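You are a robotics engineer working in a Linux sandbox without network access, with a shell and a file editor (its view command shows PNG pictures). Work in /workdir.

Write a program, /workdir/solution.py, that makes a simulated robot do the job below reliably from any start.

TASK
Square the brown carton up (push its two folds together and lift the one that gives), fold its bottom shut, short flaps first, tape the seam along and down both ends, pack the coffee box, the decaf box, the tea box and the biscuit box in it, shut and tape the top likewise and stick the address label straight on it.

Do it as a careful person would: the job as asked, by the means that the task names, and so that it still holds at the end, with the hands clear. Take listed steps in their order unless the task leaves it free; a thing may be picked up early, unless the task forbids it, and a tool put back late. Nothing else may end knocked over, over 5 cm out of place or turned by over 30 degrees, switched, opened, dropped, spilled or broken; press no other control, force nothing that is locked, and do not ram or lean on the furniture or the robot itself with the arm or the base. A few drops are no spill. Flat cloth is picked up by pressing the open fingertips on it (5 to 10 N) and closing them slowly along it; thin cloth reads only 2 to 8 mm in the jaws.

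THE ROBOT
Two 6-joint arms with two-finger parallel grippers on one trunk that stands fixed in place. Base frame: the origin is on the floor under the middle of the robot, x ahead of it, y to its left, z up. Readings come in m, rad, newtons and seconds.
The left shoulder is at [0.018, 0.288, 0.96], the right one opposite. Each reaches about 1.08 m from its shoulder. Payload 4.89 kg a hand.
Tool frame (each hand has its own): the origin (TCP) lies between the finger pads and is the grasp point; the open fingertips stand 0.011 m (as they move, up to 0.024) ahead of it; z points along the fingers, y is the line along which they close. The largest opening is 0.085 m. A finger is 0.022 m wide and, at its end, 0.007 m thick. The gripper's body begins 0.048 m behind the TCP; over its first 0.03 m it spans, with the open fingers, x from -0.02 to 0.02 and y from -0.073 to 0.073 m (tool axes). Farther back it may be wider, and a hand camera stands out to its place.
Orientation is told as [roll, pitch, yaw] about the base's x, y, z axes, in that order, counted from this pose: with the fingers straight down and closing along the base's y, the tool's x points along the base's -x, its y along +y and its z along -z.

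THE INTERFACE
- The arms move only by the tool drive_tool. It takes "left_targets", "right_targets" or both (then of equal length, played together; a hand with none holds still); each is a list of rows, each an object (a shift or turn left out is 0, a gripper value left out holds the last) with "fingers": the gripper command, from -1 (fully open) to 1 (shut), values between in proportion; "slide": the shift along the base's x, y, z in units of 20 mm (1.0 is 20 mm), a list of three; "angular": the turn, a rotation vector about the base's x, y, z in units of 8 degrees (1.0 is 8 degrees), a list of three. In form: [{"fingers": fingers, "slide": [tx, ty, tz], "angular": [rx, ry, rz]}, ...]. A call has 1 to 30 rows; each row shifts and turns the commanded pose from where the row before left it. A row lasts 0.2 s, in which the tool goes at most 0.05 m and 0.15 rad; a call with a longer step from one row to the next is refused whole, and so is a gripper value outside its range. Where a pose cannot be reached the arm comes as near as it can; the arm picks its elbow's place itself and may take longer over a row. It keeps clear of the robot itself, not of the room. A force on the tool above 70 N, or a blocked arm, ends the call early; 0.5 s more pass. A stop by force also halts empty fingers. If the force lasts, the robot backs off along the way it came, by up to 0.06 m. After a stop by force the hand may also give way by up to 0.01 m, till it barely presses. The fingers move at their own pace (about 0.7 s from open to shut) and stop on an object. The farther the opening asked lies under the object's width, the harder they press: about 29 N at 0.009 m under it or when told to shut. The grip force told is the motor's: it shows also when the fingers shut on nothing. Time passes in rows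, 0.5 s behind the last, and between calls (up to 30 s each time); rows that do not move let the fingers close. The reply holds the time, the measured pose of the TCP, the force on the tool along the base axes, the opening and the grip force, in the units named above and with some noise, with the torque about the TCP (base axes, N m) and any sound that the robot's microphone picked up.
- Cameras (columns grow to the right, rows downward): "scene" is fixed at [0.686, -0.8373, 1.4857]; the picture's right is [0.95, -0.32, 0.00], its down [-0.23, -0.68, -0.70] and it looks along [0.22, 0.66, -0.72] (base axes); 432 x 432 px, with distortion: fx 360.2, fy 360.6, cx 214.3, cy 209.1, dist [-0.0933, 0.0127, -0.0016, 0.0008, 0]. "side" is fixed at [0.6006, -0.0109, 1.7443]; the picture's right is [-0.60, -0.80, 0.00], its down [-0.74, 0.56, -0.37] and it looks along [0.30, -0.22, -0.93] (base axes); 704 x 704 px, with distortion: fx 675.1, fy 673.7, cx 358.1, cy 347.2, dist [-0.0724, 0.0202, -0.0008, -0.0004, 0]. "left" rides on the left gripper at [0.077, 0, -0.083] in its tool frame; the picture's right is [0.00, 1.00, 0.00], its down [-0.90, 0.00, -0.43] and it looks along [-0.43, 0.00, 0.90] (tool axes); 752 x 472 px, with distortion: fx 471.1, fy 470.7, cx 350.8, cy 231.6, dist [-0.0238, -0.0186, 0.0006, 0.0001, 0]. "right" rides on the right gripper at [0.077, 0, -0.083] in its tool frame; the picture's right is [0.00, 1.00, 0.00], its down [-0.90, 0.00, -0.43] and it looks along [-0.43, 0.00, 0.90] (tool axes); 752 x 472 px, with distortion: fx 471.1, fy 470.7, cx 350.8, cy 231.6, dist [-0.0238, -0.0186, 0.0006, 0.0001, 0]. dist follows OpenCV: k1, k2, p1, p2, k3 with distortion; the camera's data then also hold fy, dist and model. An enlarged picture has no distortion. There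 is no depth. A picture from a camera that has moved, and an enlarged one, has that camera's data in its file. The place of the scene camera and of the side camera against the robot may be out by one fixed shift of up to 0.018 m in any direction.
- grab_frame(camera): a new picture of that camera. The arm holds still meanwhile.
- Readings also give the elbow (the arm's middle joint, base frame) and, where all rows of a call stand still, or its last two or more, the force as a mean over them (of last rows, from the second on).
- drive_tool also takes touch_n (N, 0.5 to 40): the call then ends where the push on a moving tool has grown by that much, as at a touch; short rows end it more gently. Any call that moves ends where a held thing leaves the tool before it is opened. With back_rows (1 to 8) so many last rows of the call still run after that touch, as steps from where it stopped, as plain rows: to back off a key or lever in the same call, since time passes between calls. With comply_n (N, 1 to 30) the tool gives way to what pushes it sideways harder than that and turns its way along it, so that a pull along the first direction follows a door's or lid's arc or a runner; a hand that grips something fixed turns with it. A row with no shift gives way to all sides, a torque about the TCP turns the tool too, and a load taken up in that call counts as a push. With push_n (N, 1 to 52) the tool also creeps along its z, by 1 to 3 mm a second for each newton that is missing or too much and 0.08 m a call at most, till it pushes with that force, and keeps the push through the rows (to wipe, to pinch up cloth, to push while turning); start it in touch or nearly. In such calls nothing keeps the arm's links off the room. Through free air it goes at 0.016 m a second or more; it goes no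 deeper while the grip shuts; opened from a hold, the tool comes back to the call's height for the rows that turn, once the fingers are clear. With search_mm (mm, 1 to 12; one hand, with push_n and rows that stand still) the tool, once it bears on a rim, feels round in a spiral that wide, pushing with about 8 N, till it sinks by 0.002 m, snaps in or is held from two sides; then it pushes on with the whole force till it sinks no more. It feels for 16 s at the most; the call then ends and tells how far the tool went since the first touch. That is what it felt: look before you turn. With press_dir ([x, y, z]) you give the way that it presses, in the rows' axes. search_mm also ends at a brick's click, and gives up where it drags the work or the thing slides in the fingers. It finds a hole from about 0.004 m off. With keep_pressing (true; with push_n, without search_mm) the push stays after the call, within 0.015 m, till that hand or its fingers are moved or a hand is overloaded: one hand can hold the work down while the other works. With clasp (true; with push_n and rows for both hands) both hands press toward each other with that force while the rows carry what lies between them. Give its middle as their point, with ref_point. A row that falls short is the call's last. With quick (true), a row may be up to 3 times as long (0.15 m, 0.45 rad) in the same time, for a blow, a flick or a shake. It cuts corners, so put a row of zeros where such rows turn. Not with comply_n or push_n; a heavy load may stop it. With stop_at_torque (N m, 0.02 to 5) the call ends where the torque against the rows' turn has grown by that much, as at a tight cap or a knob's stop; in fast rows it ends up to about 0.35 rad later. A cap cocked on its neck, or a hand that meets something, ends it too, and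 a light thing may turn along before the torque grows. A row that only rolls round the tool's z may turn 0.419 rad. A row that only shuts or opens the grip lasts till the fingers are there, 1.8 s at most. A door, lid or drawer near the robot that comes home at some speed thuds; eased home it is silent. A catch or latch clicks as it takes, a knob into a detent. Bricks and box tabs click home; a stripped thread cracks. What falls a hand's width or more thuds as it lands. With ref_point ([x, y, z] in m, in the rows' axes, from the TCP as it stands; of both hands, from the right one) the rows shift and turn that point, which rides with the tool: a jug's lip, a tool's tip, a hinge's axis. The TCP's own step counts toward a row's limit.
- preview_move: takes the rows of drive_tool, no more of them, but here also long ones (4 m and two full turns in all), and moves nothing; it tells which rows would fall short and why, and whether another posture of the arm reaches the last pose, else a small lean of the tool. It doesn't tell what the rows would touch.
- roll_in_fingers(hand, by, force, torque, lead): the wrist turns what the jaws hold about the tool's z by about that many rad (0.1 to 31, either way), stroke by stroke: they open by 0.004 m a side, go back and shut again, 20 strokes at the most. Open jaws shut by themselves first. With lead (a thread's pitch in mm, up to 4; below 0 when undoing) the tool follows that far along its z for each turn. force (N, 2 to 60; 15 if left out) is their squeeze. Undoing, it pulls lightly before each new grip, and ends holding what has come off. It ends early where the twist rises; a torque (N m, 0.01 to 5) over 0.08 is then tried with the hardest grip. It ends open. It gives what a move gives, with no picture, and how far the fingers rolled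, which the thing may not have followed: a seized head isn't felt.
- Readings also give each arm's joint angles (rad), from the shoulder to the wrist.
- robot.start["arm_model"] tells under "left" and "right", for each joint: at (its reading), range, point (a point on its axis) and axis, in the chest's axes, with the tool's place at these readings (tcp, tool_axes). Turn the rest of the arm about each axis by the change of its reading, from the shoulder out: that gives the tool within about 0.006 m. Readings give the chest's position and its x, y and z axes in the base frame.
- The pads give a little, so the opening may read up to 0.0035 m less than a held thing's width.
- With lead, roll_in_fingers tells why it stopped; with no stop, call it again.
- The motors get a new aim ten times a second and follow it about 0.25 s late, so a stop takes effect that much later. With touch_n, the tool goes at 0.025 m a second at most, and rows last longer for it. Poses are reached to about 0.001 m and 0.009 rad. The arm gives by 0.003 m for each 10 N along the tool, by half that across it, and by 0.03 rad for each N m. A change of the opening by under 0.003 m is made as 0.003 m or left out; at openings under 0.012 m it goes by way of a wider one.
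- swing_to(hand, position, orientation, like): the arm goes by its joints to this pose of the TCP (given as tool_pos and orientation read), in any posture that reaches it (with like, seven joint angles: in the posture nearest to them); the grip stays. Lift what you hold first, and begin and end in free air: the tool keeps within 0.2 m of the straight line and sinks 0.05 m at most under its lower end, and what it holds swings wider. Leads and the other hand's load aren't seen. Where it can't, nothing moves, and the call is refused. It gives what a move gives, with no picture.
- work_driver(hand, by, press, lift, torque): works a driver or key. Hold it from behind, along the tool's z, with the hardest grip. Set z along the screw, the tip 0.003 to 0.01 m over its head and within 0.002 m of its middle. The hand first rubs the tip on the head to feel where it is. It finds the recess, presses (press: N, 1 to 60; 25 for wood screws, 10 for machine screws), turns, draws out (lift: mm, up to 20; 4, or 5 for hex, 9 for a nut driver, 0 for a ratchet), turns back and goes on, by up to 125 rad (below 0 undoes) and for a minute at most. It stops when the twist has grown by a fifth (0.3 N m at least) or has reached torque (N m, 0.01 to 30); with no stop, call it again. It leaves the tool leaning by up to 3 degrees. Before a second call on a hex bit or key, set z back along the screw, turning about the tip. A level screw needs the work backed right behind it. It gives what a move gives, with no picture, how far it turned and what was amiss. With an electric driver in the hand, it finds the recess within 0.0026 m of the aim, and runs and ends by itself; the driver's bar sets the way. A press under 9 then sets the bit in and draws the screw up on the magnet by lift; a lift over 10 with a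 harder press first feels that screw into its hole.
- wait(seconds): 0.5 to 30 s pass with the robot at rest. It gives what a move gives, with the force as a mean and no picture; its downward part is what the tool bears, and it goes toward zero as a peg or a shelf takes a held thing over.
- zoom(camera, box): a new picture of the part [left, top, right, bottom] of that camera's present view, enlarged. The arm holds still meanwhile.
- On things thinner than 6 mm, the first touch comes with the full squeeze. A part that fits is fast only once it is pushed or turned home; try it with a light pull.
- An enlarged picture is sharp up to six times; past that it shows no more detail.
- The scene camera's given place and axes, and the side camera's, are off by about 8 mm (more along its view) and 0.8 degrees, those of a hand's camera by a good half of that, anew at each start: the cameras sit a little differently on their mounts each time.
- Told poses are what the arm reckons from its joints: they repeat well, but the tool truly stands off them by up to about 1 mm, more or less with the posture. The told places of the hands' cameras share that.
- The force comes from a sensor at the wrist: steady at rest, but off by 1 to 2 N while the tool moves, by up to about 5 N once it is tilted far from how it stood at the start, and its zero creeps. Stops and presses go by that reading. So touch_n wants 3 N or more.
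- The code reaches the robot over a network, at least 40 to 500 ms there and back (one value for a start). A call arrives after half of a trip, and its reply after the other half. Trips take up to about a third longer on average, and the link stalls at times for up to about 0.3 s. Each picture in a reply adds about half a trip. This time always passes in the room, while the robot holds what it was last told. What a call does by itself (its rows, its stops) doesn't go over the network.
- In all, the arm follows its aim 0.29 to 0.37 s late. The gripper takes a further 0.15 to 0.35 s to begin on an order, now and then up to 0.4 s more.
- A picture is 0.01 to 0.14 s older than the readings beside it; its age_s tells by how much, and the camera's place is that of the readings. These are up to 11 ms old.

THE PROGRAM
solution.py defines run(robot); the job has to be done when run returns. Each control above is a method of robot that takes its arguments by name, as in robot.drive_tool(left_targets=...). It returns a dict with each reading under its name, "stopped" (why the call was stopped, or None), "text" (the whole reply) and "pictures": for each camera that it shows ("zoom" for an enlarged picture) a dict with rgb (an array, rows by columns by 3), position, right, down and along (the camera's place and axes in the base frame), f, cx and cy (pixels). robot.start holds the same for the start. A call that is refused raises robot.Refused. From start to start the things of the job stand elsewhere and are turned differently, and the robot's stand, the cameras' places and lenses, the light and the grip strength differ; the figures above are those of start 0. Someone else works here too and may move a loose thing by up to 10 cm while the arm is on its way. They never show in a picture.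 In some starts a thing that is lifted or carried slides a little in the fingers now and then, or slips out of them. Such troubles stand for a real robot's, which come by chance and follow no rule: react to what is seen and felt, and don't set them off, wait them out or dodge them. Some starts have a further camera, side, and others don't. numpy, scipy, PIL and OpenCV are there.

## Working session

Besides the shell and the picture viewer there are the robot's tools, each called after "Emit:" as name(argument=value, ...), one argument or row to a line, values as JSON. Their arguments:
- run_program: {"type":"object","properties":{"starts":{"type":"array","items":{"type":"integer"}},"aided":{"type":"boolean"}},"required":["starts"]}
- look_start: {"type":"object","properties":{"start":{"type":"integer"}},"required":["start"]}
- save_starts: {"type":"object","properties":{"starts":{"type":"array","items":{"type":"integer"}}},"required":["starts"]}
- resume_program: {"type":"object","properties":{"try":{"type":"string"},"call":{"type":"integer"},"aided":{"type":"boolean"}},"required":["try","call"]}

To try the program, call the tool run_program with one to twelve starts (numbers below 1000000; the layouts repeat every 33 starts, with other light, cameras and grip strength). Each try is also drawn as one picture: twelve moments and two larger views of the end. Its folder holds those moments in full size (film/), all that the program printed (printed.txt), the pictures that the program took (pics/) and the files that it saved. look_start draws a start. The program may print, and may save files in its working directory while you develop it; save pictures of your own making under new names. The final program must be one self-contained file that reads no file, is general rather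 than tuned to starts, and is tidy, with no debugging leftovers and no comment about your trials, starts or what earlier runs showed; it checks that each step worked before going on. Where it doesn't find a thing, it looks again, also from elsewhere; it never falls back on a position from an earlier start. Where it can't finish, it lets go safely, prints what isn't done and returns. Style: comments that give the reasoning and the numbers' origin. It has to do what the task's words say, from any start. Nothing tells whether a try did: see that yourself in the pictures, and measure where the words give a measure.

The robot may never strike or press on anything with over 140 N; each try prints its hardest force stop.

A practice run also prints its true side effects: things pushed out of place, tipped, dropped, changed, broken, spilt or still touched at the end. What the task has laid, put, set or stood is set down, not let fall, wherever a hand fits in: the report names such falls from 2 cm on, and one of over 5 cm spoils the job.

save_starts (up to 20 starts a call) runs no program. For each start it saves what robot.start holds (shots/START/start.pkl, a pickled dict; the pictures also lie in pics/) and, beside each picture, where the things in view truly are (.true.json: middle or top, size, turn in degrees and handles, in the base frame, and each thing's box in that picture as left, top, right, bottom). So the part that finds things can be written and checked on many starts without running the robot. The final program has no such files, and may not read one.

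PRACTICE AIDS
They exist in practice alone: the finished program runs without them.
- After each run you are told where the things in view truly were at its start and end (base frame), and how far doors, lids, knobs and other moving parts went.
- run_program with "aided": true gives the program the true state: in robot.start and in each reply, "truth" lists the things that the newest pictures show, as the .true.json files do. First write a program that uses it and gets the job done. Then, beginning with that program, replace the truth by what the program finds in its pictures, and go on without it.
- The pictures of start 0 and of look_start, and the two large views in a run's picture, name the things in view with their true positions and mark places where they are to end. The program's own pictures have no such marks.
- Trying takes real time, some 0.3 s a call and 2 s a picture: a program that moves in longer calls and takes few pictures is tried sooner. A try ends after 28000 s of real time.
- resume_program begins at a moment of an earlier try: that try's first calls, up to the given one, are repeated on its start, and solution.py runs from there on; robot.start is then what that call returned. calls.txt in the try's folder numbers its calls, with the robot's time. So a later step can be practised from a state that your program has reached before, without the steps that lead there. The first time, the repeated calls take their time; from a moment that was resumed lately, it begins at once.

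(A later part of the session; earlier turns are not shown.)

```bash
cd /workdir && cat src/c_eyes.py
```

```text
# ---------------------------------------------------------------- seeing

BENCH_GUESS = 0.74  # an ordinary bench's height, until it has been felt
SEEN = 0.55  # a thing counts as seen from this agreement on; wrong fits stay below it, right ones reach 0.7 to 0.95
CAMERA = vec(0.077, 0, -0.083)  # on the hand, in the tool's axes
CAMERA_AXES = np.c_[(0, 1, 0), (-0.9021, 0, -0.4315), (-0.4315, 0, 0.9021)]  # right, down, along

# Hue (middle, half range) and the chroma from which it counts, both against the bench's grey.
COLOURS = {"coffee": (-30, 19, 0.2), "decaf": (85, 32, 0.14), "tea": (36, 14, 0.3), "biscuit": (200, 35, 0.16),
           "carton": (10, 11, 0.38), "gun": (-32, 19, 0.55), "tape": (2, 22, 0.72), "gun and tape": (-15, 35, 1.15)}


def camera_pose(eye, target, spin=0.0):
    """The pose of an open hand whose camera stands at eye and looks at target."""
    along = unit(target - eye)
    right = rot(Z, spin) @ Y
    right = unit(right - along * (right @ along))
    axes = Rotation.from_matrix(np.c_[right, np.cross(along, right), along] @ CAMERA_AXES.T).as_matrix()
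    return Pose(eye - axes @ CAMERA, axes, OPEN)


def ramp(value, low, high):
    return np.clip((value - low) / (high - low), 0, 1)


def corners(xs, ys, zs):
    return np.array(list(itertools.product(xs, ys, zs)), float)


class Shape(namedtuple("Shape", "kind shear short near far", defaults=[90.0, 0.0, 0.0, 0.0])):
    """How the carton lies and is folded.

    kind: "flat", "tube" (lying open), "inverted" (standing on its top flaps), "lying" (with the
    bottom shut and facing away) or "upright". shear is the angle between its walls; short, near
    and far tell how far the upper flaps of a standing carton are folded in.
    """

    @property
    def middle(self):
        """The height of the middle of the walls."""
        return {"flat": 0.0055, "inverted": HALF_TUBE, "upright": HALF_SHUT}.get(self.kind, HALF_WIDE * sin(self.shear) + CARD)

    def parts(self):
        """The corners of its convex parts, in its own axes."""
        if self.kind == "flat":
            return [corners((-HALF_TUBE, HALF_TUBE), (-HALF_FLAT, HALF_FLAT), (0.001, 0.01))]
        wide, long, skew = HALF_WIDE * sin(self.shear) + CARD, HALF_LONG + CARD, HALF_WIDE * cos(self.shear)
        if self.kind in ("tube", "lying"):
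            back = HALF_TUBE if self.kind == "tube" else HALF_SHUT
            return [np.vstack([corners((-HALF_TUBE, back), (-long - s * skew, long - s * skew), [wide + s * wide]) for s in (-1, 1)])]
        ends = {s: (-long - s * skew, long - s * skew) for s in (-1, 1)}
        parts = [np.vstack([corners([s * wide], ends[s], (0, self.middle + LONG_HINGE)) for s in ends])]
        for s, angle in ((-1, self.near), (1, self.far)):
            parts.append(np.vstack([corners([s * (HALF_WIDE * sin(self.shear) + CARD * cos(angle) - r * sin(angle))],
                                            np.add(ends[s], (CARD, -CARD)),
                                            [self.middle + LONG_HINGE + CARD * sin(angle) + r * cos(angle)]) for r in (0, FLAP)]))
        for end in (0, 1):
            inward = 1 - 2 * end
            parts.append(np.array([(s * (wide - 2 * CARD), ends[s][end] + inward * r * sin(self.short),
                                    self.middle + SHORT_HINGE + r * cos(self.short)) for s in ends for r in (0, FLAP)]))
        return parts

    def blocks(self, place):
        """Its bounding block or, when it stands open, those of its four sides."""
        points = np.vstack(self.parts())
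        low, high = points.min(0) * (1, 1, 0), points.max(0)
        if self.kind != "upright" or self.near or self.far:
            return [Block(place, low, high)]
        return [Block(place, low + inward * (high - low - CARD), high) for inward in (X, Y)] + [
            Block(place, low, high - inward * (high - low - CARD)) for inward in (X, Y)]

    def foldings(self):
        """What it may look like: a long flap stands open, has sprung halfway back or is taped down."""
        if self.kind not in ("inverted", "upright"):
            return [self]
        return [self._replace(short=88 if near else 0, near=near, far=far) for near in (0, 48) for far in (0, 48)] + [
            Shape(self.kind, 90, 90, 90, 90)]


def box_parts(size, base=0.0):
    length, width, height = size
    return [corners((-length / 2, length / 2), (-width / 2, width / 2), (base, base + height))]


def wheel(middle, radius, zs):
    return np.array([middle + (radius * cos(a), radius * sin(a), z) for a in range(0, 360, 20) for z in zs])


HANDLE = corners((-0.065, 0.063), (-HANDLE_WIDTH / 2, HANDLE_WIDTH / 2), (0.015, 0.043))
ROLL = wheel(GUN_HUB, 0.056, (-0.024, 0.024))
# The convex parts of each thing that show its colour; of the gun, the red handle and hub.
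PARTS = {"gun": [HANDLE, wheel(GUN_HUB, 0.036, [0.027])], "carton": Shape("flat").parts(),
         "label": box_parts((LABEL_LONG, LABEL_WIDE, 0), LABEL_HEIGHT), **{name: box_parts(BOXES[name]) for name in BOXES}}
# A gun that has fallen comes to rest in one of these ways: turned so far about its handle, and pitched.
GUN_LIES = {"flat": (0, 0), "upturned": (180, 0), "on its roll": (-90, -22), "on its roller": (90, 7)}


def gun_parts(lie):
    """The handle, the roll, the tape on its way to the roller and the steel plate, as they lie on the bench."""
    tape = np.array([(x, y, z) for x, y in ((0.165, -0.028), (0.226, -0.046)) for z in (0.005, 0.053)])
    plate = np.array([(0.045, -0.017, 0), (0.045, 0.038, 0), (0.153, 0.039, 0), (0.23, -0.037, 0)])
    roll, pitch = GUN_LIES[lie]
    parts = [(part - Z * GUN_HUB[2]) @ (rot(Y, pitch) @ rot(X, roll)).T for part in (HANDLE, ROLL, tape, plate)]
    return [part - Z * np.vstack(parts)[:, 2].min() for part in parts]


def climb(score, start, steps, halvings=5):
    """The best values near start, found by trying a step each way, with ever smaller steps."""
    best, steps = np.array(start, float), np.array(steps, float)
    top = score(best)
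    for _ in range(halvings + 1):
        for _ in range(25):
            before = best
            for step in np.diag(steps):
                for trial in (best + step, best - step):
                    value = score(trial)
                    if value > top:
                        best, top = trial, value
                        break
            if best is before:
                break
        steps /= 2
    return best, top


class Picture:
    """An undistorted picture of a hand camera, with its colours measured against the bench."""

    def __init__(self, hand, data, mount, pose, balls):
        """pose is that of the camera's hand, and balls stand for the other arm."""
        self.hand = hand
        self.lens = np.array([[data["f"], 0, data["cx"]], [0, data.get("fy", data["f"]), data["cy"]], [0, 0, 1]])
        self.rgb = cv2.undistort(data["rgb"], self.lens, np.asarray(data.get("dist", np.zeros(5)), float))
        self.told = np.asarray(data["position"], float), np.c_[data["right"], data["down"], data["along"]]
        self.remount(mount)
        inner, tip = pose.w / 2 - 0.003, tip_length(pose.w) + 0.003
        fingers = [corners((-x, x), (s * inner, s * outer), zs) @ pose.R.T + pose.p for s in (1, -1)
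                   for x, outer, zs in ((0.014, inner + 0.015, (tip - 0.04, tip)), (0.022, 0.076, (-0.05, tip - 0.03)))]
        clear = 1 - self.outline(fingers)
        for *centre, radius in balls:
            x, y, depth = (centre - self.position) @ self.axes
            if depth > radius + 0.012:
                size = data["f"] * (radius + 0.007) * math.hypot(x, y, depth) / depth ** 2
                cv2.circle(clear, tuple(map(int, self.project(centre))), int(size), 0, -1)
        self.clear = clear > 0
        red, green, blue = np.log(cv2.GaussianBlur(self.rgb.astype(np.float32), (0, 0), 0.9) + 8).transpose(2, 0, 1)
        shades = np.stack([red - blue, 2 * green - red - blue, (red + green + blue) / 3])
        grey = self.clear & (np.abs(shades[0] + 0.1) < 0.25) & (np.abs(shades[1]) < 0.2) & (shades[2] > 4.2)
        bench = np.median(shades[:, grey], axis=1) if grey.any() else vec(0, 0, 5)
        warm, green, self.light = shades - bench[:, None, None].astype(np.float32)
        self.hue, self.chroma = np.degrees(np.arctan2(green, warm)), np.hypot(warm, green)

    def remount(self, mount):
        """Correct the told place of the camera by a shift and a turn in its own axes."""
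        position, axes = self.told
        self.position, self.axes = position + axes @ mount[:3], axes @ Rotation.from_rotvec(mount[3:]).as_matrix()

    def project(self, points):
        seen = (np.asarray(points) - self.position) @ self.axes @ self.lens.T
        return seen[..., :2] / np.maximum(seen[..., 2:], 0.02)

    def rays(self, pixels):
        rays = np.c_[pixels, np.ones(len(pixels))] @ np.linalg.inv(self.lens).T @ self.axes.T
        return rays / np.linalg.norm(rays, axis=1, keepdims=True)

    def sample(self, image, grid):
        """The image's values at a grid of points; 0 where the picture does not show them."""
        return cv2.remap(image, self.project(grid).astype(np.float32), None, cv2.INTER_LINEAR)

    def outline(self, parts):
        mask = np.zeros(self.rgb.shape[:2], np.uint8)
        for part in parts:
            cv2.fillConvexPoly(mask, cv2.convexHull(np.round(self.project(part) * 16).astype(np.int32)), 1, shift=4)
        return mask

    def without(self, parts):
        """A copy in which what lies within an outline counts as hidden."""
        picture = copy.copy(self)
        picture.clear = self.clear & (self.outline(parts) == 0)
        return picture

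    def white(self):
        top = max(0.25, np.percentile(self.light[self.clear], 99.7))
        return ramp(self.light, 0.4 * top, 0.7 * top) * ramp(self.chroma, 0.5, 0.35)

    def beyond(self, point):
        """The pixels that look past a line along y, such as the bench's edge."""
        a, b, c = np.cross(point - self.position, Y) @ self.axes @ np.linalg.inv(self.lens)
        rows, columns = np.indices(self.clear.shape)
        return a * columns + b * rows + c > 0

    def evidence(self, name, white=0.8, edge=None):
        """For each pixel, from -1 to 1, how much it looks like the thing; 0 where it is hidden."""
        if name == "bench":
            like = ramp(self.chroma, 0.35, 0.22) * ramp(self.light, -0.75, -0.5)
        elif name == "label":
            like = cv2.morphologyEx(self.white(), cv2.MORPH_CLOSE, np.ones((5, 5)))
        else:
            hue, spread, chroma = COLOURS[name]
            if name == "carton":  # card looks yellower where its red is overexposed, and in deep shade
                spread = spread + 20 * np.maximum(ramp(self.rgb[..., 0], 235, 250), ramp(self.light, -0.9, -1.5)) * (self.hue > hue)
            like = ramp(self.chroma, 0.6 * chroma, 1.4 * chroma) * ramp(np.abs(wrap(self.hue - hue)), spread + 3, spread - 3)
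            if name in BOXES:  # each has a white band, and its top can glare
                like = np.maximum(like, white * self.white())
            elif name == "carton":  # the floor is as dark a brown as its inside, but only shows before the bench's edge
                like *= np.maximum(ramp(self.light, -1.3, -0.9), 0 if edge is None else self.beyond(edge))
        return ((2 * like - 1) * self.clear).astype(np.float32)


def level_grid(xs, ys, z):
    return np.stack([*np.meshgrid(xs, ys, indexing="ij"), np.full((len(xs), len(ys)), z)], axis=-1)


class Eyes:
    """Finds things by fitting their outlines to the colours in pictures of the hand cameras."""

    CELL = 0.004
    XS, YS = np.arange(0.3, 1.25, CELL), np.arange(-1.1, 0.75, CELL)  # all that the arms can reach

    def __init__(self, robot):
        self.robot, self.height = robot, BENCH_GUESS
        self.mounts = {hand: np.zeros(6) for hand in HANDS}

    def picture(self, hand, pose, balls):
        return Picture(hand, self.robot.grab_frame(camera=hand)["pictures"][hand], self.mounts[hand], pose, balls)

    def calibrate(self, pictures):
        """Find how the cameras really sit: rays to the same bit of print have to meet."""
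        cell = 0.0008
        grid = level_grid(np.arange(0.5, 1.2, cell), np.arange(-0.5, 0.5, cell), self.height + 0.04)
        sift, features = cv2.SIFT_create(contrastThreshold=0.02), []
        for picture in pictures:  # seen from straight above, the print looks alike in all of them
            seen = cv2.erode(picture.sample(picture.clear.astype(np.uint8), grid), np.ones((15, 15)))
            keys, looks = sift.detectAndCompute(picture.sample(cv2.cvtColor(picture.rgb, cv2.COLOR_RGB2GRAY), grid), seen)
            points = grid[0, 0] + np.array([(key.pt[1], key.pt[0], 0) for key in keys]).reshape(-1, 3) * cell
            features.append((picture, points, looks))
        pairs = []
        for (first, points, looks), (second, other_points, other_looks) in itertools.combinations(features, 2):
            if len(points) > 1 and len(other_points) > 1:
                matches = [(best.queryIdx, best.trainIdx) for best, rival in cv2.BFMatcher().knnMatch(looks, other_looks, 2)
                           if best.distance < 0.8 * rival.distance
                           and np.linalg.norm(points[best.queryIdx] - other_points[best.trainIdx]) < 0.08]
                if matches:
                    own, others = np.array(matches).T
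                    pairs.append((first, first.project(points[own]), second, second.project(other_points[others])))

        def misses(mounts):
            """By how many half millimetres the rays miss, and how far the mounts are off in usual errors."""
            self.mounts = dict(zip(HANDS, mounts.reshape(2, 6) * np.repeat((0.004, 0.007), 3)))
            for picture in pictures:
                picture.remount(self.mounts[picture.hand])
            gaps = []
            for first, pixels, second, other_pixels in pairs:
                across = np.cross(first.rays(pixels), second.rays(other_pixels))
                gaps.append(across @ (second.position - first.position) / (np.linalg.norm(across, axis=1) + 1e-6) / 0.0005)
            return np.concatenate([*gaps, mounts])

        mounts = np.zeros(12)
        for tolerance in (10, 3, 1):
            mounts = least_squares(misses, mounts, loss="cauchy", f_scale=tolerance).x
        return int(np.sum(np.abs(misses(mounts)[:-12]) < 2))

    def top_view(self, pictures, images, height):
        """The mean of some images over a level plane; 0 where none of them shows it."""
        grid = level_grid(self.XS, self.YS, self.height + height)
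        views = sum(picture.sample(picture.clear.astype(np.float32), grid) for picture in pictures)
        return sum(picture.sample(image, grid) for picture, image in zip(pictures, images)) / np.maximum(views, 1)

    def bench(self, pictures):
        """The bench as a block that stands on its near edge, or None."""
        view = self.top_view(pictures, [picture.evidence("bench") for picture in pictures], 0) > 0.3
        rows = view.mean(axis=1)
        edge = int(np.argmax(rows > 0.35 * rows.max()))
        columns = np.flatnonzero(view[edge + 2:edge + 60].mean(axis=0) > 0.4)
        if len(columns) < 100:
            return None
        return Block(Place((self.XS[edge], 0, self.height), 0), (0, self.YS[columns[0]], -0.04), (0.8, self.YS[columns[-1]], 0))

    def agreement(self, pictures, images, parts):
        """How well an outline is filled with its colour and how little spills over it, from -1 to 1."""
        inside, around = [], []
        for picture, image in zip(pictures, images):
            mask = picture.outline(parts)
            inside.append(image[(mask > 0) & picture.clear])
            around.append(image[(cv2.dilate(mask, np.ones((17, 17))) > cv2.dilate(mask, np.ones((5, 5)))) & picture.clear])
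        inside, around = np.concatenate(inside), np.concatenate(around)
        return float(inside.mean() - around.mean()) / 2 if min(len(inside), len(around)) > 300 else -1.0

    def gathered(self, pictures, images, parts):
        """The sum of the evidence within an outline."""
        masks = (picture.outline(parts) for picture in pictures)
        return sum(cv2.mean(image, mask)[0] * cv2.countNonZero(mask) for image, mask in zip(images, masks))

    def fit(self, pictures, images, model, start, steps):
        """The values for which a model's outlines gather the most evidence, and their agreement."""
        values, total = climb(lambda values: self.gathered(pictures, images, model(values)), start, steps)
        return values, total, self.agreement(pictures, images, model(values))

    def place(self, values):
        return Place((values[0], values[1], self.height), values[2])

    def find(self, name, pictures, area, parts=None):
        """Where a thing lies, with its middle over a block, and how well the pictures agree with that."""
        parts = parts or PARTS[name]
        view = self.top_view(pictures, [picture.evidence(name, 0.6) for picture in pictures], parts[0][:, 2].max())
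        reach = int(np.linalg.norm(np.vstack(parts)[:, :2], axis=1).max() / self.CELL) + 5
        cells = area.place.local(level_grid(self.XS, self.YS, 0))[..., :2]
        allowed = np.all((cells > area.low[:2]) & (cells < area.high[:2]), axis=-1)
        yaws, matches = range(0, 360, 5) if name == "gun" else range(-90, 90, 5), []
        for yaw in yaws:
            foot = np.zeros((2 * reach + 1, 2 * reach + 1), np.uint8)
            for part in parts:
                cells = (part @ rot(Z, yaw).T)[:, 1::-1] / self.CELL + reach
                cv2.fillConvexPoly(foot, cv2.convexHull(np.round(cells).astype(np.int32)), 1)
            ring = cv2.dilate(foot, np.ones((7, 7))) - foot
            matches.append(cv2.filter2D(view, -1, foot / foot.sum() - 0.7 * ring / ring.sum(), borderType=cv2.BORDER_CONSTANT))
        match, best_yaw = allowed * np.max(matches, axis=0), np.argmax(matches, axis=0)
        images, fits = [picture.evidence(name) for picture in pictures], []
        for _ in range(3):  # from above, the gun's hub can pass for the red box: try the runners-up too
            row, column = np.unravel_index(match.argmax(), match.shape)
            values, _, agreement = self.fit(pictures, images, lambda values: [self.place(values).points(part) for part in parts],
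                                            (self.XS[row], self.YS[column], yaws[best_yaw[row, column]]), (0.006, 0.006, 4))
            fits.append((self.place(values), agreement))
            cv2.circle(match, (int(column), int(row)), 12, 0, -1)
            if agreement > 0.8 or match.max() < 0.4:
                break
        return max(fits, key=lambda fit: fit[1])

    def gun(self, pictures, area):
        """Where the gun lies and in which way, or None. The way that accounts for the most red and orange wins."""
        reds = [picture.evidence("gun") for picture in pictures]
        images = [np.maximum(red, picture.evidence("tape")) for picture, red in zip(pictures, reds)]

        def shown(values, parts):
            """The evidence within the gun's outline, but for what its plate hides."""
            *coloured, plate = map(self.place(values).points, parts)
            outward = np.cross(plate[1] - plate[0], plate[2] - plate[0])
            return np.concatenate([image[picture.clear & (picture.outline(coloured) > picture.outline(
                [plate] * int((picture.position - plate[0]) @ outward > 0)))] for picture, image in zip(pictures, images)])

        handle, fits = self.find("gun", pictures, area, [HANDLE])[0], []
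        for lie, turn in itertools.product(GUN_LIES, (0, 180)):
            parts = gun_parts(lie)
            values, total = climb(lambda values: shown(values, parts).sum(), (*handle.origin[:2], handle.yaw + turn), (0.012, 0.012, 6), 3)
            fits.append((total, total / max(len(shown(values, parts)), 1), values, lie))
        _, filled, values, lie = max(fits, key=lambda fit: fit[0])
        self.last = filled, [int(fit[0]) for fit in fits]
        if lie == "flat":  # the red alone has the sharper edges
            values = self.fit(pictures, reds, lambda values: list(map(self.place(values).points, PARTS["gun"])), values, (0.004, 0.004, 2))[0]
        return (self.place(values), lie) if filled > SEEN else None

    def carton(self, pictures, edge, guess, shapes):
        """The place and shape that fit best, starting from a guess and some shapes, or None."""
        images, fits = [picture.evidence("carton", edge=edge) for picture in pictures], []
        for shape in shapes:
            shear = [shape.shear] if shape.kind in ("tube", "inverted") and shape.near < 90 else []

            def sheared(values):
                return shape._replace(shear=float(np.clip(values[3], 10, 135))) if shear else shape

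            values, _, agreement = self.fit(
                pictures, images, lambda values: [self.place(values).points(part) for part in sheared(values).parts()],
                (*guess.origin[:2], guess.yaw, *shear), (0.012, 0.012, 4, 12)[:3 + len(shear)])
            fits.append((agreement, self.place(values), sheared(values)))
        agreement, place, shape = max(fits, key=lambda fit: fit[0])
        self.last = agreement
        return (place, shape) if agreement > SEEN else None

    def gun_grasp(self, picture, pose):
        """How a hand at a pose holds the gun, as its pose in the gun's axes, or None."""
        def grasp(values):
            return Pose(GUN_GRIP + (values[0], 0, values[1]), rot(Y, -values[2]) @ DOWN, 0.0)

        def fitted(name, parts, start, steps):
            return self.fit([picture], [picture.evidence(name)], lambda values: [
                (part - grasp(values).p) @ grasp(values).R @ pose.R.T + pose.p for part in parts], start, steps)

        # The roll and the handle together give the droop, and the handle's end the slide along it.
        values, _, agreement = max((fitted("gun and tape", [HANDLE, ROLL], (0, 0, droop), (0, 0.004, 4))
                                    for droop in (0, 12, 24)), key=lambda fit: fit[1])
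        values = fitted("gun", [HANDLE], values, (0.004, 0, 0))[0]
        self.last = values * (1000, 1000, 1), agreement
        return grasp(values) if agreement > SEEN else None

    def taped(self, pictures, place, top):
        """Whether tape lies along the seam and down both ends, given a picture of each end.

        Tape is redder than card by a tenth, or less blue where the red is overexposed. So the
        middle 24 mm of the strip's 48 are compared with the card on both sides of it.
        """
        across = np.r_[span(-0.012, 0.012, 0.002), span(-0.06, -0.04, 0.002), span(0.04, 0.06, 0.002)]
        middle = np.abs(across) < 0.02
        for picture in pictures:
            side = SIDE[picture.hand]
            stations = ([(side * y, top) for y in span(0, HALF_LONG - 0.012, 0.01)]
                        + [(side * (HALF_LONG + CARD), top - drop) for drop in (0.018, 0.026, 0.034)])
            grid = place.points([[(x, y, z) for x in across] for y, z in stations])
            red, green, blue = np.log(picture.sample(picture.rgb, grid) + 8.0).transpose(2, 0, 1)
            contrast = np.max([shade[:, middle].mean(axis=1) - shade[:, ~middle].mean(axis=1)
                               for shade in (red - green, (red - blue) / 3)], axis=0)
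            self.last = contrast
            if contrast.min() < 0.035:
                return False
        return True

    def label(self, picture, guess, parts):
        """Where the label is, near a guess and given its parts in the guess's axes, or None."""
        values, _, agreement = self.fit([picture], [picture.evidence("label")],
                                        lambda values: [guess.shifted(*values).points(part) for part in parts],
                                        (0, 0, 0), (0.006, 0.006, 4))
        self.last = agreement
        return guess.shifted(*values) if agreement > 0.5 else None
```

```bash
cd /workdir && sed -n 1,400p src/d_job.py
```

```text
# ---------------------------------------------------------------- the job

# The seam is turned this far from the bench's edge: then the right wrist, which follows the
# gun to the carton's left end, stays clear of the left arm, which holds the carton there.
WORK_YAW = 19.0
WORK_INSET = 0.09  # the carton's middle from the bench's edge: as near as it stands safely
OVERVIEWS = (0.0, 0.06, -0.04)  # how far the views of the whole bench are shifted, one after the other
PINCHED = 0.02     # how much of the label's 30 mm overhang goes between the fingers


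def end_axes(hand, tilt, roll=0.0):
    """A hand at the carton's end: fingers side by side along it, wrist tilted outward."""
    return rot(Y, roll) @ rot(X, -SIDE[hand] * tilt) @ rot(Z, -SIDE[hand] * 90) @ DOWN


def edge_at(point, axes, opening):
    """The pose that puts the inner edge of the fingertips (in end_axes) on a point."""
    return tip_at(point, axes, opening, -HALF_FINGER)


def pinch_axes(hand, pitch):
    """A hand that points along x, pitched down, with one finger above the other and its camera outward."""
    return rot(Y, pitch - 90) @ rot(Z, -SIDE[hand] * 90) @ DOWN


def flat_block(place):
    return centred_block(place, 2 * HALF_TUBE, 2 * HALF_FLAT, 0.013)


def gun_blocks(place):
    """The handle, the roll and the nose."""
    return [Block(place, (-0.065, -0.012, 0), (0.065, 0.012, 0.045)),
            Block(place, (0.062, -0.032, 0), (0.178, 0.084, 0.058)),
            Block(place, (0.178, -0.047, 0), (0.241, 0.02, 0.058))]


def is_free(hand, pose, blocks, room=0.0, load=None):
    """Whether a hand reaches a pose with its arm and its load clear of some blocks."""
    return in_reach(hand, pose) and min(block.gap(arm_balls(hand, pose, load)) for block in blocks) > room


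def gun_balls(grasp):
    """The gun in the axes of a hand that holds it, with room under the nose, which may droop in the fingers."""
    roll = np.c_[wheel(GUN_HUB, 0.034, [0])[::2], np.full(9, 0.03)]
    balls = np.vstack([rod((-0.055, 0, 0.03), (0.06, 0, 0.03), 0.017), roll,
                       *(rod((0.185, -0.015, z), (0.225, -0.033, z), 0.014) for z in (-0.01, 0.014, 0.044))])
    return placed(balls - (*grasp.p, 0), 0, grasp.R.T)


class Box(namedtuple("Box", "place size")):
    """One of the goods: the middle of the face that it lies on, and its size as it lies."""

    def block(self):
        return centred_block(self.place, *self.size)

    @property
    def tumbled(self):
        return self.size[2] > min(self.size)


# A thing in a hand. For a box, grasp is the hand's pose in its axes, and source the Box as it lay.
Carried = namedtuple("Carried", "name hand grasp source", defaults=[None, None])


class Job:
    def __init__(self, robot):
        self.arms, self.eyes = Arms(robot), Eyes(robot)
        self.bench = None        # Block; its place lies on the near edge
        self.carton = None       # Place under the middle of its walls
        self.shape = None        # Shape that it has now
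        self.spot = None         # Place where it is worked
        self.gun = self.gun_home = self.label = None
        self.boxes = {}          # those that are neither packed nor carried
        self.bumps = Counter()   # how often the hand has met something on its way down to each of them
        self.packed = []
        self.carried = None      # stays set for a thing that has slipped out, until it is found
        self.way_home = None     # the poses that put the gun down, as it is held now
        self.strips = Counter()  # of tape laid, by the way the carton stood

    # ------------------------------------------------------------ getting about

    def obstacles(self, *but):
        """Blocks for everything to keep clear of, but for some things given by name. The bench comes first."""
        if self.bench is None:  # before the survey: keep well above any bench in reach
            return [Block(Place((0.4, 0, 0), 0), (0, -1, 0), (1, 1, 0.9))]
        blocks = {"bench": [self.bench], "carton": self.shape.blocks(self.carton),
                  "feeder": [centred_block(self.label, LABEL_LONG, FEEDER_WIDE + 0.012, LABEL_HEIGHT + 0.004)],
                  "gun": gun_blocks(self.gun) if self.gun else [],
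                  # The sheet of instructions leans back behind the things of the job; a wall is just past the bench's right end.
                  "sheet": [Block(self.bench.place, (x, -1.5, 0), (1, self.label.origin[1] + 0.05, z)) for x, z in ((0.4, 0.12), (0.46, 0.42))],
                  "wall": [Block(self.bench.place, (-1, -1.5, -1), (1, self.bench.low[1] - 0.025, 1))]}
        blocks.update({name: [box.block()] for name, box in self.boxes.items()})
        return [block for name, group in blocks.items() if name not in but for block in group]

    def travel(self, hand, pose, room=0.02, **how):
        """Go through free air. The other hand, if idle, gives way where it leaves too little room."""
        arms, other = self.arms, OTHER[hand]
        path = arms.route(hand, pose, self.obstacles())
        if (path is None or arms.apart(hand, pose) < room) and other not in arms.pressing:
            self.rest(other)
            path = arms.route(hand, pose, self.obstacles())
        if path is None:
            raise Trouble(f"no free way for the {hand} hand to {np.round(pose.p, 2)}")
        arms.follow({hand: path}, **how)

    def rest(self, hand):
        path = self.arms.route(hand, Pose(vec(0.48, 0.42 * SIDE[hand], 1.15), DOWN), self.obstacles())
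        if path:
            self.arms.follow({hand: path})

    def above(self, hand, pose, height):
        """The pose lifted, and tilted toward the shoulder if the arm needs that up there."""
        tip = pose.p + pose.R[:, 2] * tip_length(pose.w) + Z * height
        return tip_at(tip, leaning_to_reach(hand, [tip], pose.R, pose.w), pose.w)

    def snap(self, hand):
        other = OTHER[hand]
        return self.eyes.picture(hand, self.arms.pose(hand), arm_balls(other, self.arms.aim[other]))

    def look(self, hand, eye, target, spin=0.0):
        """A picture of a target from a point, or from as near to it as the arm reaches."""
        back = unit((SHOULDER[hand] - eye) * (1, 1, 0))
        for drawn in np.arange(0, 0.4, 0.03):
            pose = camera_pose(eye + back * drawn, target, spin)
            if in_reach(hand, pose, 0.02):
                break
        self.travel(hand, pose, room=0.05)
        return self.snap(hand)

    # ------------------------------------------------------------ finding things

    def overview(self, shift=0.0):
        """Three pictures from high up, which together show the bench from end to end."""
        return [self.look(hand, vec(0.56 + shift, y + SIDE[hand] * shift, 1.3 - shift), vec(0.8 + shift, at + SIDE[hand] * shift, BENCH_GUESS))
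                for hand, y, at in ((LEFT, 0.15, 0.15), (RIGHT, -0.42, -0.42), (RIGHT, -0.42, -0.72))]

    def survey(self):
        # Views of the same things with the hand turned far both ways show how its camera really sits.
        pictures = [self.look(hand, vec(x, SIDE[hand] * y, 1.16), vec(0.85, 0, BENCH_GUESS), SIDE[hand] * spin)
                    for hand in HANDS for x, y, spin in ((0.64, 0.34, -65), (0.56, -0.06, 50))]
        pictures += self.overview()
        self.eyes.calibrate(pictures)
        self.take_stock(pictures)
        # Everything is seen from above, so its place depends on the bench's height: feel for that.
        on_bench = next(tip_at(place.origin, DOWN, 0.0) for place in self.free_places(0.06, 0.12, self.carton.origin)
                        if place.yaw == 0 and in_reach(LEFT, Pose(place.at(z=0.11), DOWN), 0.025))
        self.travel(LEFT, moved(on_bench, Z * 0.06), room=0.12)
        lower = self.arms.feel(LEFT, on_bench, -Z, within=0.03)
        self.arms.go(LEFT, moved(on_bench, Z * 0.08))
        if lower is None or lower < -0.03:
            raise Trouble("the bench is not where it seemed to be")
        if abs(lower) > 0.002:
            self.eyes.height -= lower
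            self.take_stock(pictures)
        self.gun_home = self.gun

    def take_stock(self, pictures):
        for shift in OVERVIEWS:
            if shift:
                pictures += self.overview(shift)
            bench = self.eyes.bench(pictures)
            if bench is None:
                continue
            found = {name: self.eyes.find(name, pictures, bench) for name in PARTS}
            if all(agreement > SEEN for _, agreement in found.values()):
                self.bench, self.shape = bench, Shape("flat")
                self.carton, self.gun, self.label = (found[name][0] for name in ("carton", "gun", "label"))
                self.boxes = {name: Box(found[name][0], size) for name, size in BOXES.items()}
                return
        raise Trouble("the bench, with everything for the job on it, is not to be seen")

    def views(self, picture, point):
        """A close picture and the bench round a point in it; then, for as long as is needed, views of all the bench."""
        yield [picture], centred_block(Place(point, 0), 0.3, 0.3, 0)
        for shift in OVERVIEWS:
            yield self.overview(shift), self.bench

    def find_label(self):
        hand, before = LEFT if self.label.origin[1] > -0.05 else RIGHT, self.label
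        for pictures, area in self.views(self.look(hand, before.at(-0.17, 0, 0.3), before.at(z=LABEL_HEIGHT)), before.origin):
            place, agreement = self.eyes.find("label", pictures, area)
            if agreement > SEEN:
                return place
        raise Trouble("the label is not to be seen")

    def find_gun(self, point):
        """Look for the gun, in the end from right above it. Tells whether it lies upside down."""
        for _ in range(4):
            below = Place((*point[:2], self.eyes.height), 0)
            views = self.views(self.look(RIGHT, below.at(-0.1, 0, 0.33), below.at(0.03)), below.origin)
            found = next(filter(None, itertools.starmap(self.eyes.gun, views)), None)
            if found is None:
                break
            self.gun, upturned = found
            point = self.gun.at(0.05)
            if np.linalg.norm(point - below.origin) < 0.03:
                return upturned
        raise Trouble("the tape gun is not to be seen")

    def find_box(self, name, pictures, grounds):
        """The box or None, given pairs of a block over which it may lie and the height of its underside there.

        On its side a box shows nearly the same outline as lying flat, so that has to fit clearly better.
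        """
        length, width, height = flat = BOXES[name]
        label = self.label.points(box_parts((LABEL_LONG + 0.01, LABEL_WIDE + 0.01, 0), LABEL_HEIGHT)[0])
        pictures, fits = [picture.without([label]) for picture in pictures], []  # its white would pass for a box's
        for (area, base), size in itertools.product(grounds, (flat, (length, height, width), (width, height, length))):
            place, agreement = self.eyes.find(name, pictures, area, box_parts(size, base))
            fits.append((agreement - 0.06 * (size != flat), Box(Place(place.at(z=base), place.yaw), size)))
        agreement, box = max(fits, key=lambda fit: fit[0])
        return box if agreement > SEEN else None

    def search_box(self, name, point):
        """Look for a box that may have tumbled, and may lie on card or on another box."""
        is_open = self.shape.kind == "upright"

        def views():
            for near in [point] + [self.carton.origin] * is_open:
                below = Place((*near[:2], self.eyes.height), 0)
                yield ([self.look(hand, below.at(-0.04, SIDE[hand] * 0.06, 0.42), below.at(0.03)) for hand in HANDS],
                       centred_block(below, 0.36, 0.4, 0))
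            for shift in OVERVIEWS:
                yield self.overview(shift), self.bench

        for pictures, area in views():
            grounds = [(area, 0)] + [(area, 0.01)] * (self.shape.kind == "flat")
            grounds += [(box.block(), box.size[2]) for other, box in self.boxes.items() if other != name]
            grounds += [(self.inside(), 2 * CARD + base) for base in (0, BOXES["coffee"][2])] * is_open
            box = self.find_box(name, pictures, grounds)
            if box:
                return box
        raise Trouble(f"the {name} box is not to be seen")

    def see_carton(self, *shapes):
        """Measure the carton from both sides. Tells whether it is of the kind of the first shape."""
        pictures, shapes = [], shapes or self.shape.foldings()
        for back, out, up in ((0.15, 0.22, 0.4), (0.22, 0.08, 0.46)):
            base = Place(self.carton.origin + Z * shapes[0].middle * 0.8, 0)
            for hand in HANDS:  # aimed a little high, since the fingers hide the picture's far part
                pictures.append(self.look(hand, base.at(-back, SIDE[hand] * out, up), base.at(0, 0, 0.07),
                                          -SIDE[hand] * math.degrees(math.atan2(out, back))))
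            found = self.eyes.carton(pictures, self.bench.place.origin, self.carton, shapes)
            if found:
                self.carton, self.shape = found
                return self.shape.kind == shapes[0].kind
        raise Trouble("the carton does not look as it should")

    # ------------------------------------------------------------ boxes

    def inside(self):
        return centred_block(self.carton, 2 * HALF_WIDE, 2 * HALF_LONG, 0)

    def in_carton(self, box):
        return self.shape.kind == "upright" and bool(np.all(np.abs(self.carton.local(box.place.origin)[:2]) < (HALF_WIDE, HALF_LONG)))

    def box_grasps(self, name, upright=False, box=None, spare=0.0):
        """For each hand that can take a box across its width, its best pose in the box's axes; the better hand first.

        The hand stands 12 mm off the middle toward its camera, which is what lets it set the box
        near the carton's end, and takes only the top 22 mm, which keeps its knuckles high.
        """
        place, (_, width, height) = box = box or self.boxes[name]
        around, scored = self.obstacles(name), []
        # Other boxes give way a little and open flaps more; each time that the hand has met something, it asks for more room.
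        tight = spare + 0.004 * min(self.bumps[name], 2) - (0.012 if self.in_carton(box) else 0.002)
        leans = [(0, 0)] if upright else itertools.product((0, 12, -12, 24, -24, 36, -36), (0, 6, -6, 12, -12))
        for (pitch, tilt), spin, hand, wider in itertools.product(leans, (0, 180), HANDS, (0.02, 0.012)):
            axes = rot(Z, spin) @ rot(X, tilt) @ rot(Y, pitch) @ DOWN
            grasp = tip_at(rot(Z, spin) @ vec(-0.012, 0, height - 0.022), axes, width)._replace(w=width + wider)
            pose = place.pose(grasp)
            if in_reach(hand, pose, 0.012 + spare) and in_reach(hand, moved(pose, Z * 0.06), 0.006 + spare):
                balls = arm_balls(hand, pose)
                room = min(block.gap(balls) for block in around)
                if room > tight:
                    scored.append((min(room, 0.006) * 1000 + wider * 100 - abs(pitch) / 8 - abs(tilt) / 2
                                   - abs(posture(hand, pose).q[5]) / 3, hand, grasp))
        grasps = {}
        for _, hand, grasp in sorted(scored, key=lambda entry: -entry[0]):
            grasps.setdefault(hand, grasp)
        return grasps

    def take_box(self, name, hand, upright=False):
        """Look at a box from close by and lift it. Tells whether it is in the hand."""
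        arms, before = self.arms, self.boxes[name]
        length, width, height = before.size
        lift = 0.2 if self.in_carton(before) else 0.06
        pose = before.place.pose(self.box_grasps(name, upright)[hand])
        self.travel(hand, self.above(hand, pose._replace(w=OPEN), lift + 0.09), room=0.2)
        box = self.find_box(name, [self.snap(hand)], [(centred_block(before.place, 0.25, 0.25, 0), before.place.origin[2] - self.eyes.height)])
        if box:
            self.boxes[name] = box
            grasp = self.box_grasps(name, upright).get(hand)
            if grasp is None or box.size != before.size or not box.place.near(before.place, 0.025, 20, 180):
                return False
            pose = box.place.pose(grasp)
            self.travel(hand, self.above(hand, pose, lift - 0.015), room=0.08)
            blocked = arms.follow({hand: [moved(pose, Z * 0.045), pose]}, step=0.005, touch=8)
            core = corners((-1, 0, 1), (-1, 1), (0, 1)) * (length / 2 - 0.012, width / 2 - 0.012, height - 0.024) + Z * 0.012
            # 4 mm under its width holds the box with little more than the least force of the jaws.
            taken = not blocked and arms.take(hand, width, width - 0.004, np.c_[(core - grasp.p) @ grasp.R, np.full(len(core), 0.014)])
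            self.bumps[name] = self.bumps[name] + 1 if blocked else 0
            if taken:
                self.carried = Carried(name, hand, grasp._replace(w=width - 0.004), self.boxes.pop(name))
                pose = pose._replace(w=width - 0.004)
            else:
                arms.grip(hand, pose.w)
            arms.follow({hand: [moved(arms.aim[hand], Z * 0.03), self.above(hand, pose, lift)]}, step=0.015)
            if taken:
                return True
        self.boxes[name] = self.search_box(name, before.place.origin)
        return False

    def set_down(self, pose, opening, force=3.5, lowest=0.05):
        """Lower what is carried until it stands, at a pose of the hand or at most so much lower, and open."""
        arms, hand = self.arms, self.carried.hand
        stands = arms.feel(hand, pose, -Z, force=force) is not None or arms.shift(hand, -Z * 0.04, step=0.004, touch=force)
        if not stands or arms.aim[hand].p[2] < pose.p[2] - lowest:
            raise Trouble(f"the {self.carried.name} does not come to stand where it should")
        arms.load[hand] = self.carried = None
        arms.grip(hand, opening)

    def free_places(self, length, width, near, keep_clear=(), but=None):
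        """Places on the bench where there is room for a rectangle, the nearest first."""
        around = self.obstacles(but)[1:] + [centred_block(self.carton, 0.15, 0.22, 0.1), *keep_clear,
                                            Block(self.gun_home or self.gun, (-0.08, -0.08, 0), (0.24, 0.14, 0.1))]  # where the gun swings
        xs, ys = np.arange(0.06, 0.34, 0.015), np.arange(self.bench.low[1] + 0.06, self.bench.high[1] - 0.055, 0.015)
        points = sorted((self.bench.place.at(x, y) for x in xs for y in ys), key=lambda p: np.linalg.norm(p - near))
        for point, yaw in itertools.product(points, (0, 90, 180, 270)):
            outline = centred_block(Place(point, yaw), length, width, 0).foot()
            if all(block.gap(outline) > 0 for block in around):
                yield Place(point, yaw)

    def parking(self, carried, keep_clear):
        """The nearest place for a box where it can be taken upright again, and the hand's pose there; or None.

        A box that has tumbled is set on its edge, tipped past its balance, so that it ends flat.
        """
        name, hand, grasp, box = carried
        length, width, height = box.size
        if box.tumbled:
            tip = rot(X, 50)
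            grasp, width = Pose(tip @ (grasp.p + Y * width / 2) + Y * height / 2, tip @ grasp.R, grasp.w), height
        around = self.obstacles(name)
        for place in self.free_places(length + 0.016, width + 0.05, box.place.origin, keep_clear, but=name):
            pose = place.pose(grasp)
            if (in_reach(hand, moved(pose, Z * 0.06), 0.025) and is_free(hand, pose._replace(w=box.size[1] + 0.02), around)
                    and self.box_grasps(name, True, Box(place, BOXES[name]), spare=0.01)):
                return place, pose
        return None

    def move_box(self, name, keep_clear):
        """Put a box out of the way, flat on the bench and where it can be taken upright."""
        grasps = self.box_grasps(name)
        if not grasps:
            return self.drag_box(name)
        hand = next((hand for hand, grasp in grasps.items()
                     if self.parking(Carried(name, hand, grasp, self.boxes[name]), keep_clear)), None)
        if hand is None:
            raise Trouble(f"no room for the {name} box")
        if self.take_box(name, hand):
            self.park_box(keep_clear)

    def park_box(self, keep_clear):
        name, hand, grasp, box = self.carried
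        place, pose = self.parking(self.carried, keep_clear) or (box.place, box.place.pose(grasp))
        self.travel(hand, moved(pose, Z * 0.05), room=0.08, step=0.03)
        self.set_down(pose, box.size[1] + 0.016)
        self.boxes[name] = Box(place, BOXES[name])
        self.arms.shift(hand, Z * 0.02 - pose.R[:, 2] * 0.045, step=0.015)
        if box.tumbled:
            self.boxes[name] = self.search_box(name, place.origin)

    def drag_box(self, name):
        """Draw a box that lies too far off nearer, with a fingertip on its top."""
        place, size = box = self.boxes[name]
        hand = min(HANDS, key=lambda h: np.linalg.norm(place.origin - SHOULDER[h]))
        outline, around = box.block().foot(), self.obstacles(name)[1:]
        back = unit((SHOULDER[hand] - place.origin) * (1, 1, 0))
        way = max((rot(Z, angle) @ back * 0.07 for angle in (0, 20, -20, 40, -40, 60, -60)),
                  key=lambda by: min(0.01, *(block.gap(outline + (*(by * share), 0))
                                             for block in around for share in (0.5, 1))))
        top = place.at(z=size[2]) - back * 0.008
        pose = tip_at(top, leaning_to_reach(hand, [top + Z * 0.04], DOWN, 0.0), 0.0)
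        self.travel(hand, moved(pose, Z * 0.04), room=0.15)
        if self.arms.feel(hand, moved(pose, Z * 0.005), -Z) is not None:
            self.arms.shift(hand, -Z * 0.003, step=0.003)
            self.arms.shift(hand, way, step=0.008)
        self.arms.shift(hand, Z * 0.04)
        self.boxes[name], self.bumps[name] = self.search_box(name, place.origin + way), 0

    def clear(self, zones):
        """Move the boxes out of some blocks of the bench, and lay those flat that have tumbled."""
        for _ in range(14):
            gaps = {name: min(zone.gap(box.block().foot()) for zone in zones) for name, box in self.boxes.items()}
            amiss = [name for name, box in self.boxes.items()
                     if gaps[name] <= 0 or box.tumbled or box.place.origin[2] > self.eyes.height + 0.003]
            if not amiss:
                return
            self.move_box(min(amiss, key=lambda name: (not self.box_grasps(name), gaps[name])), zones)
```

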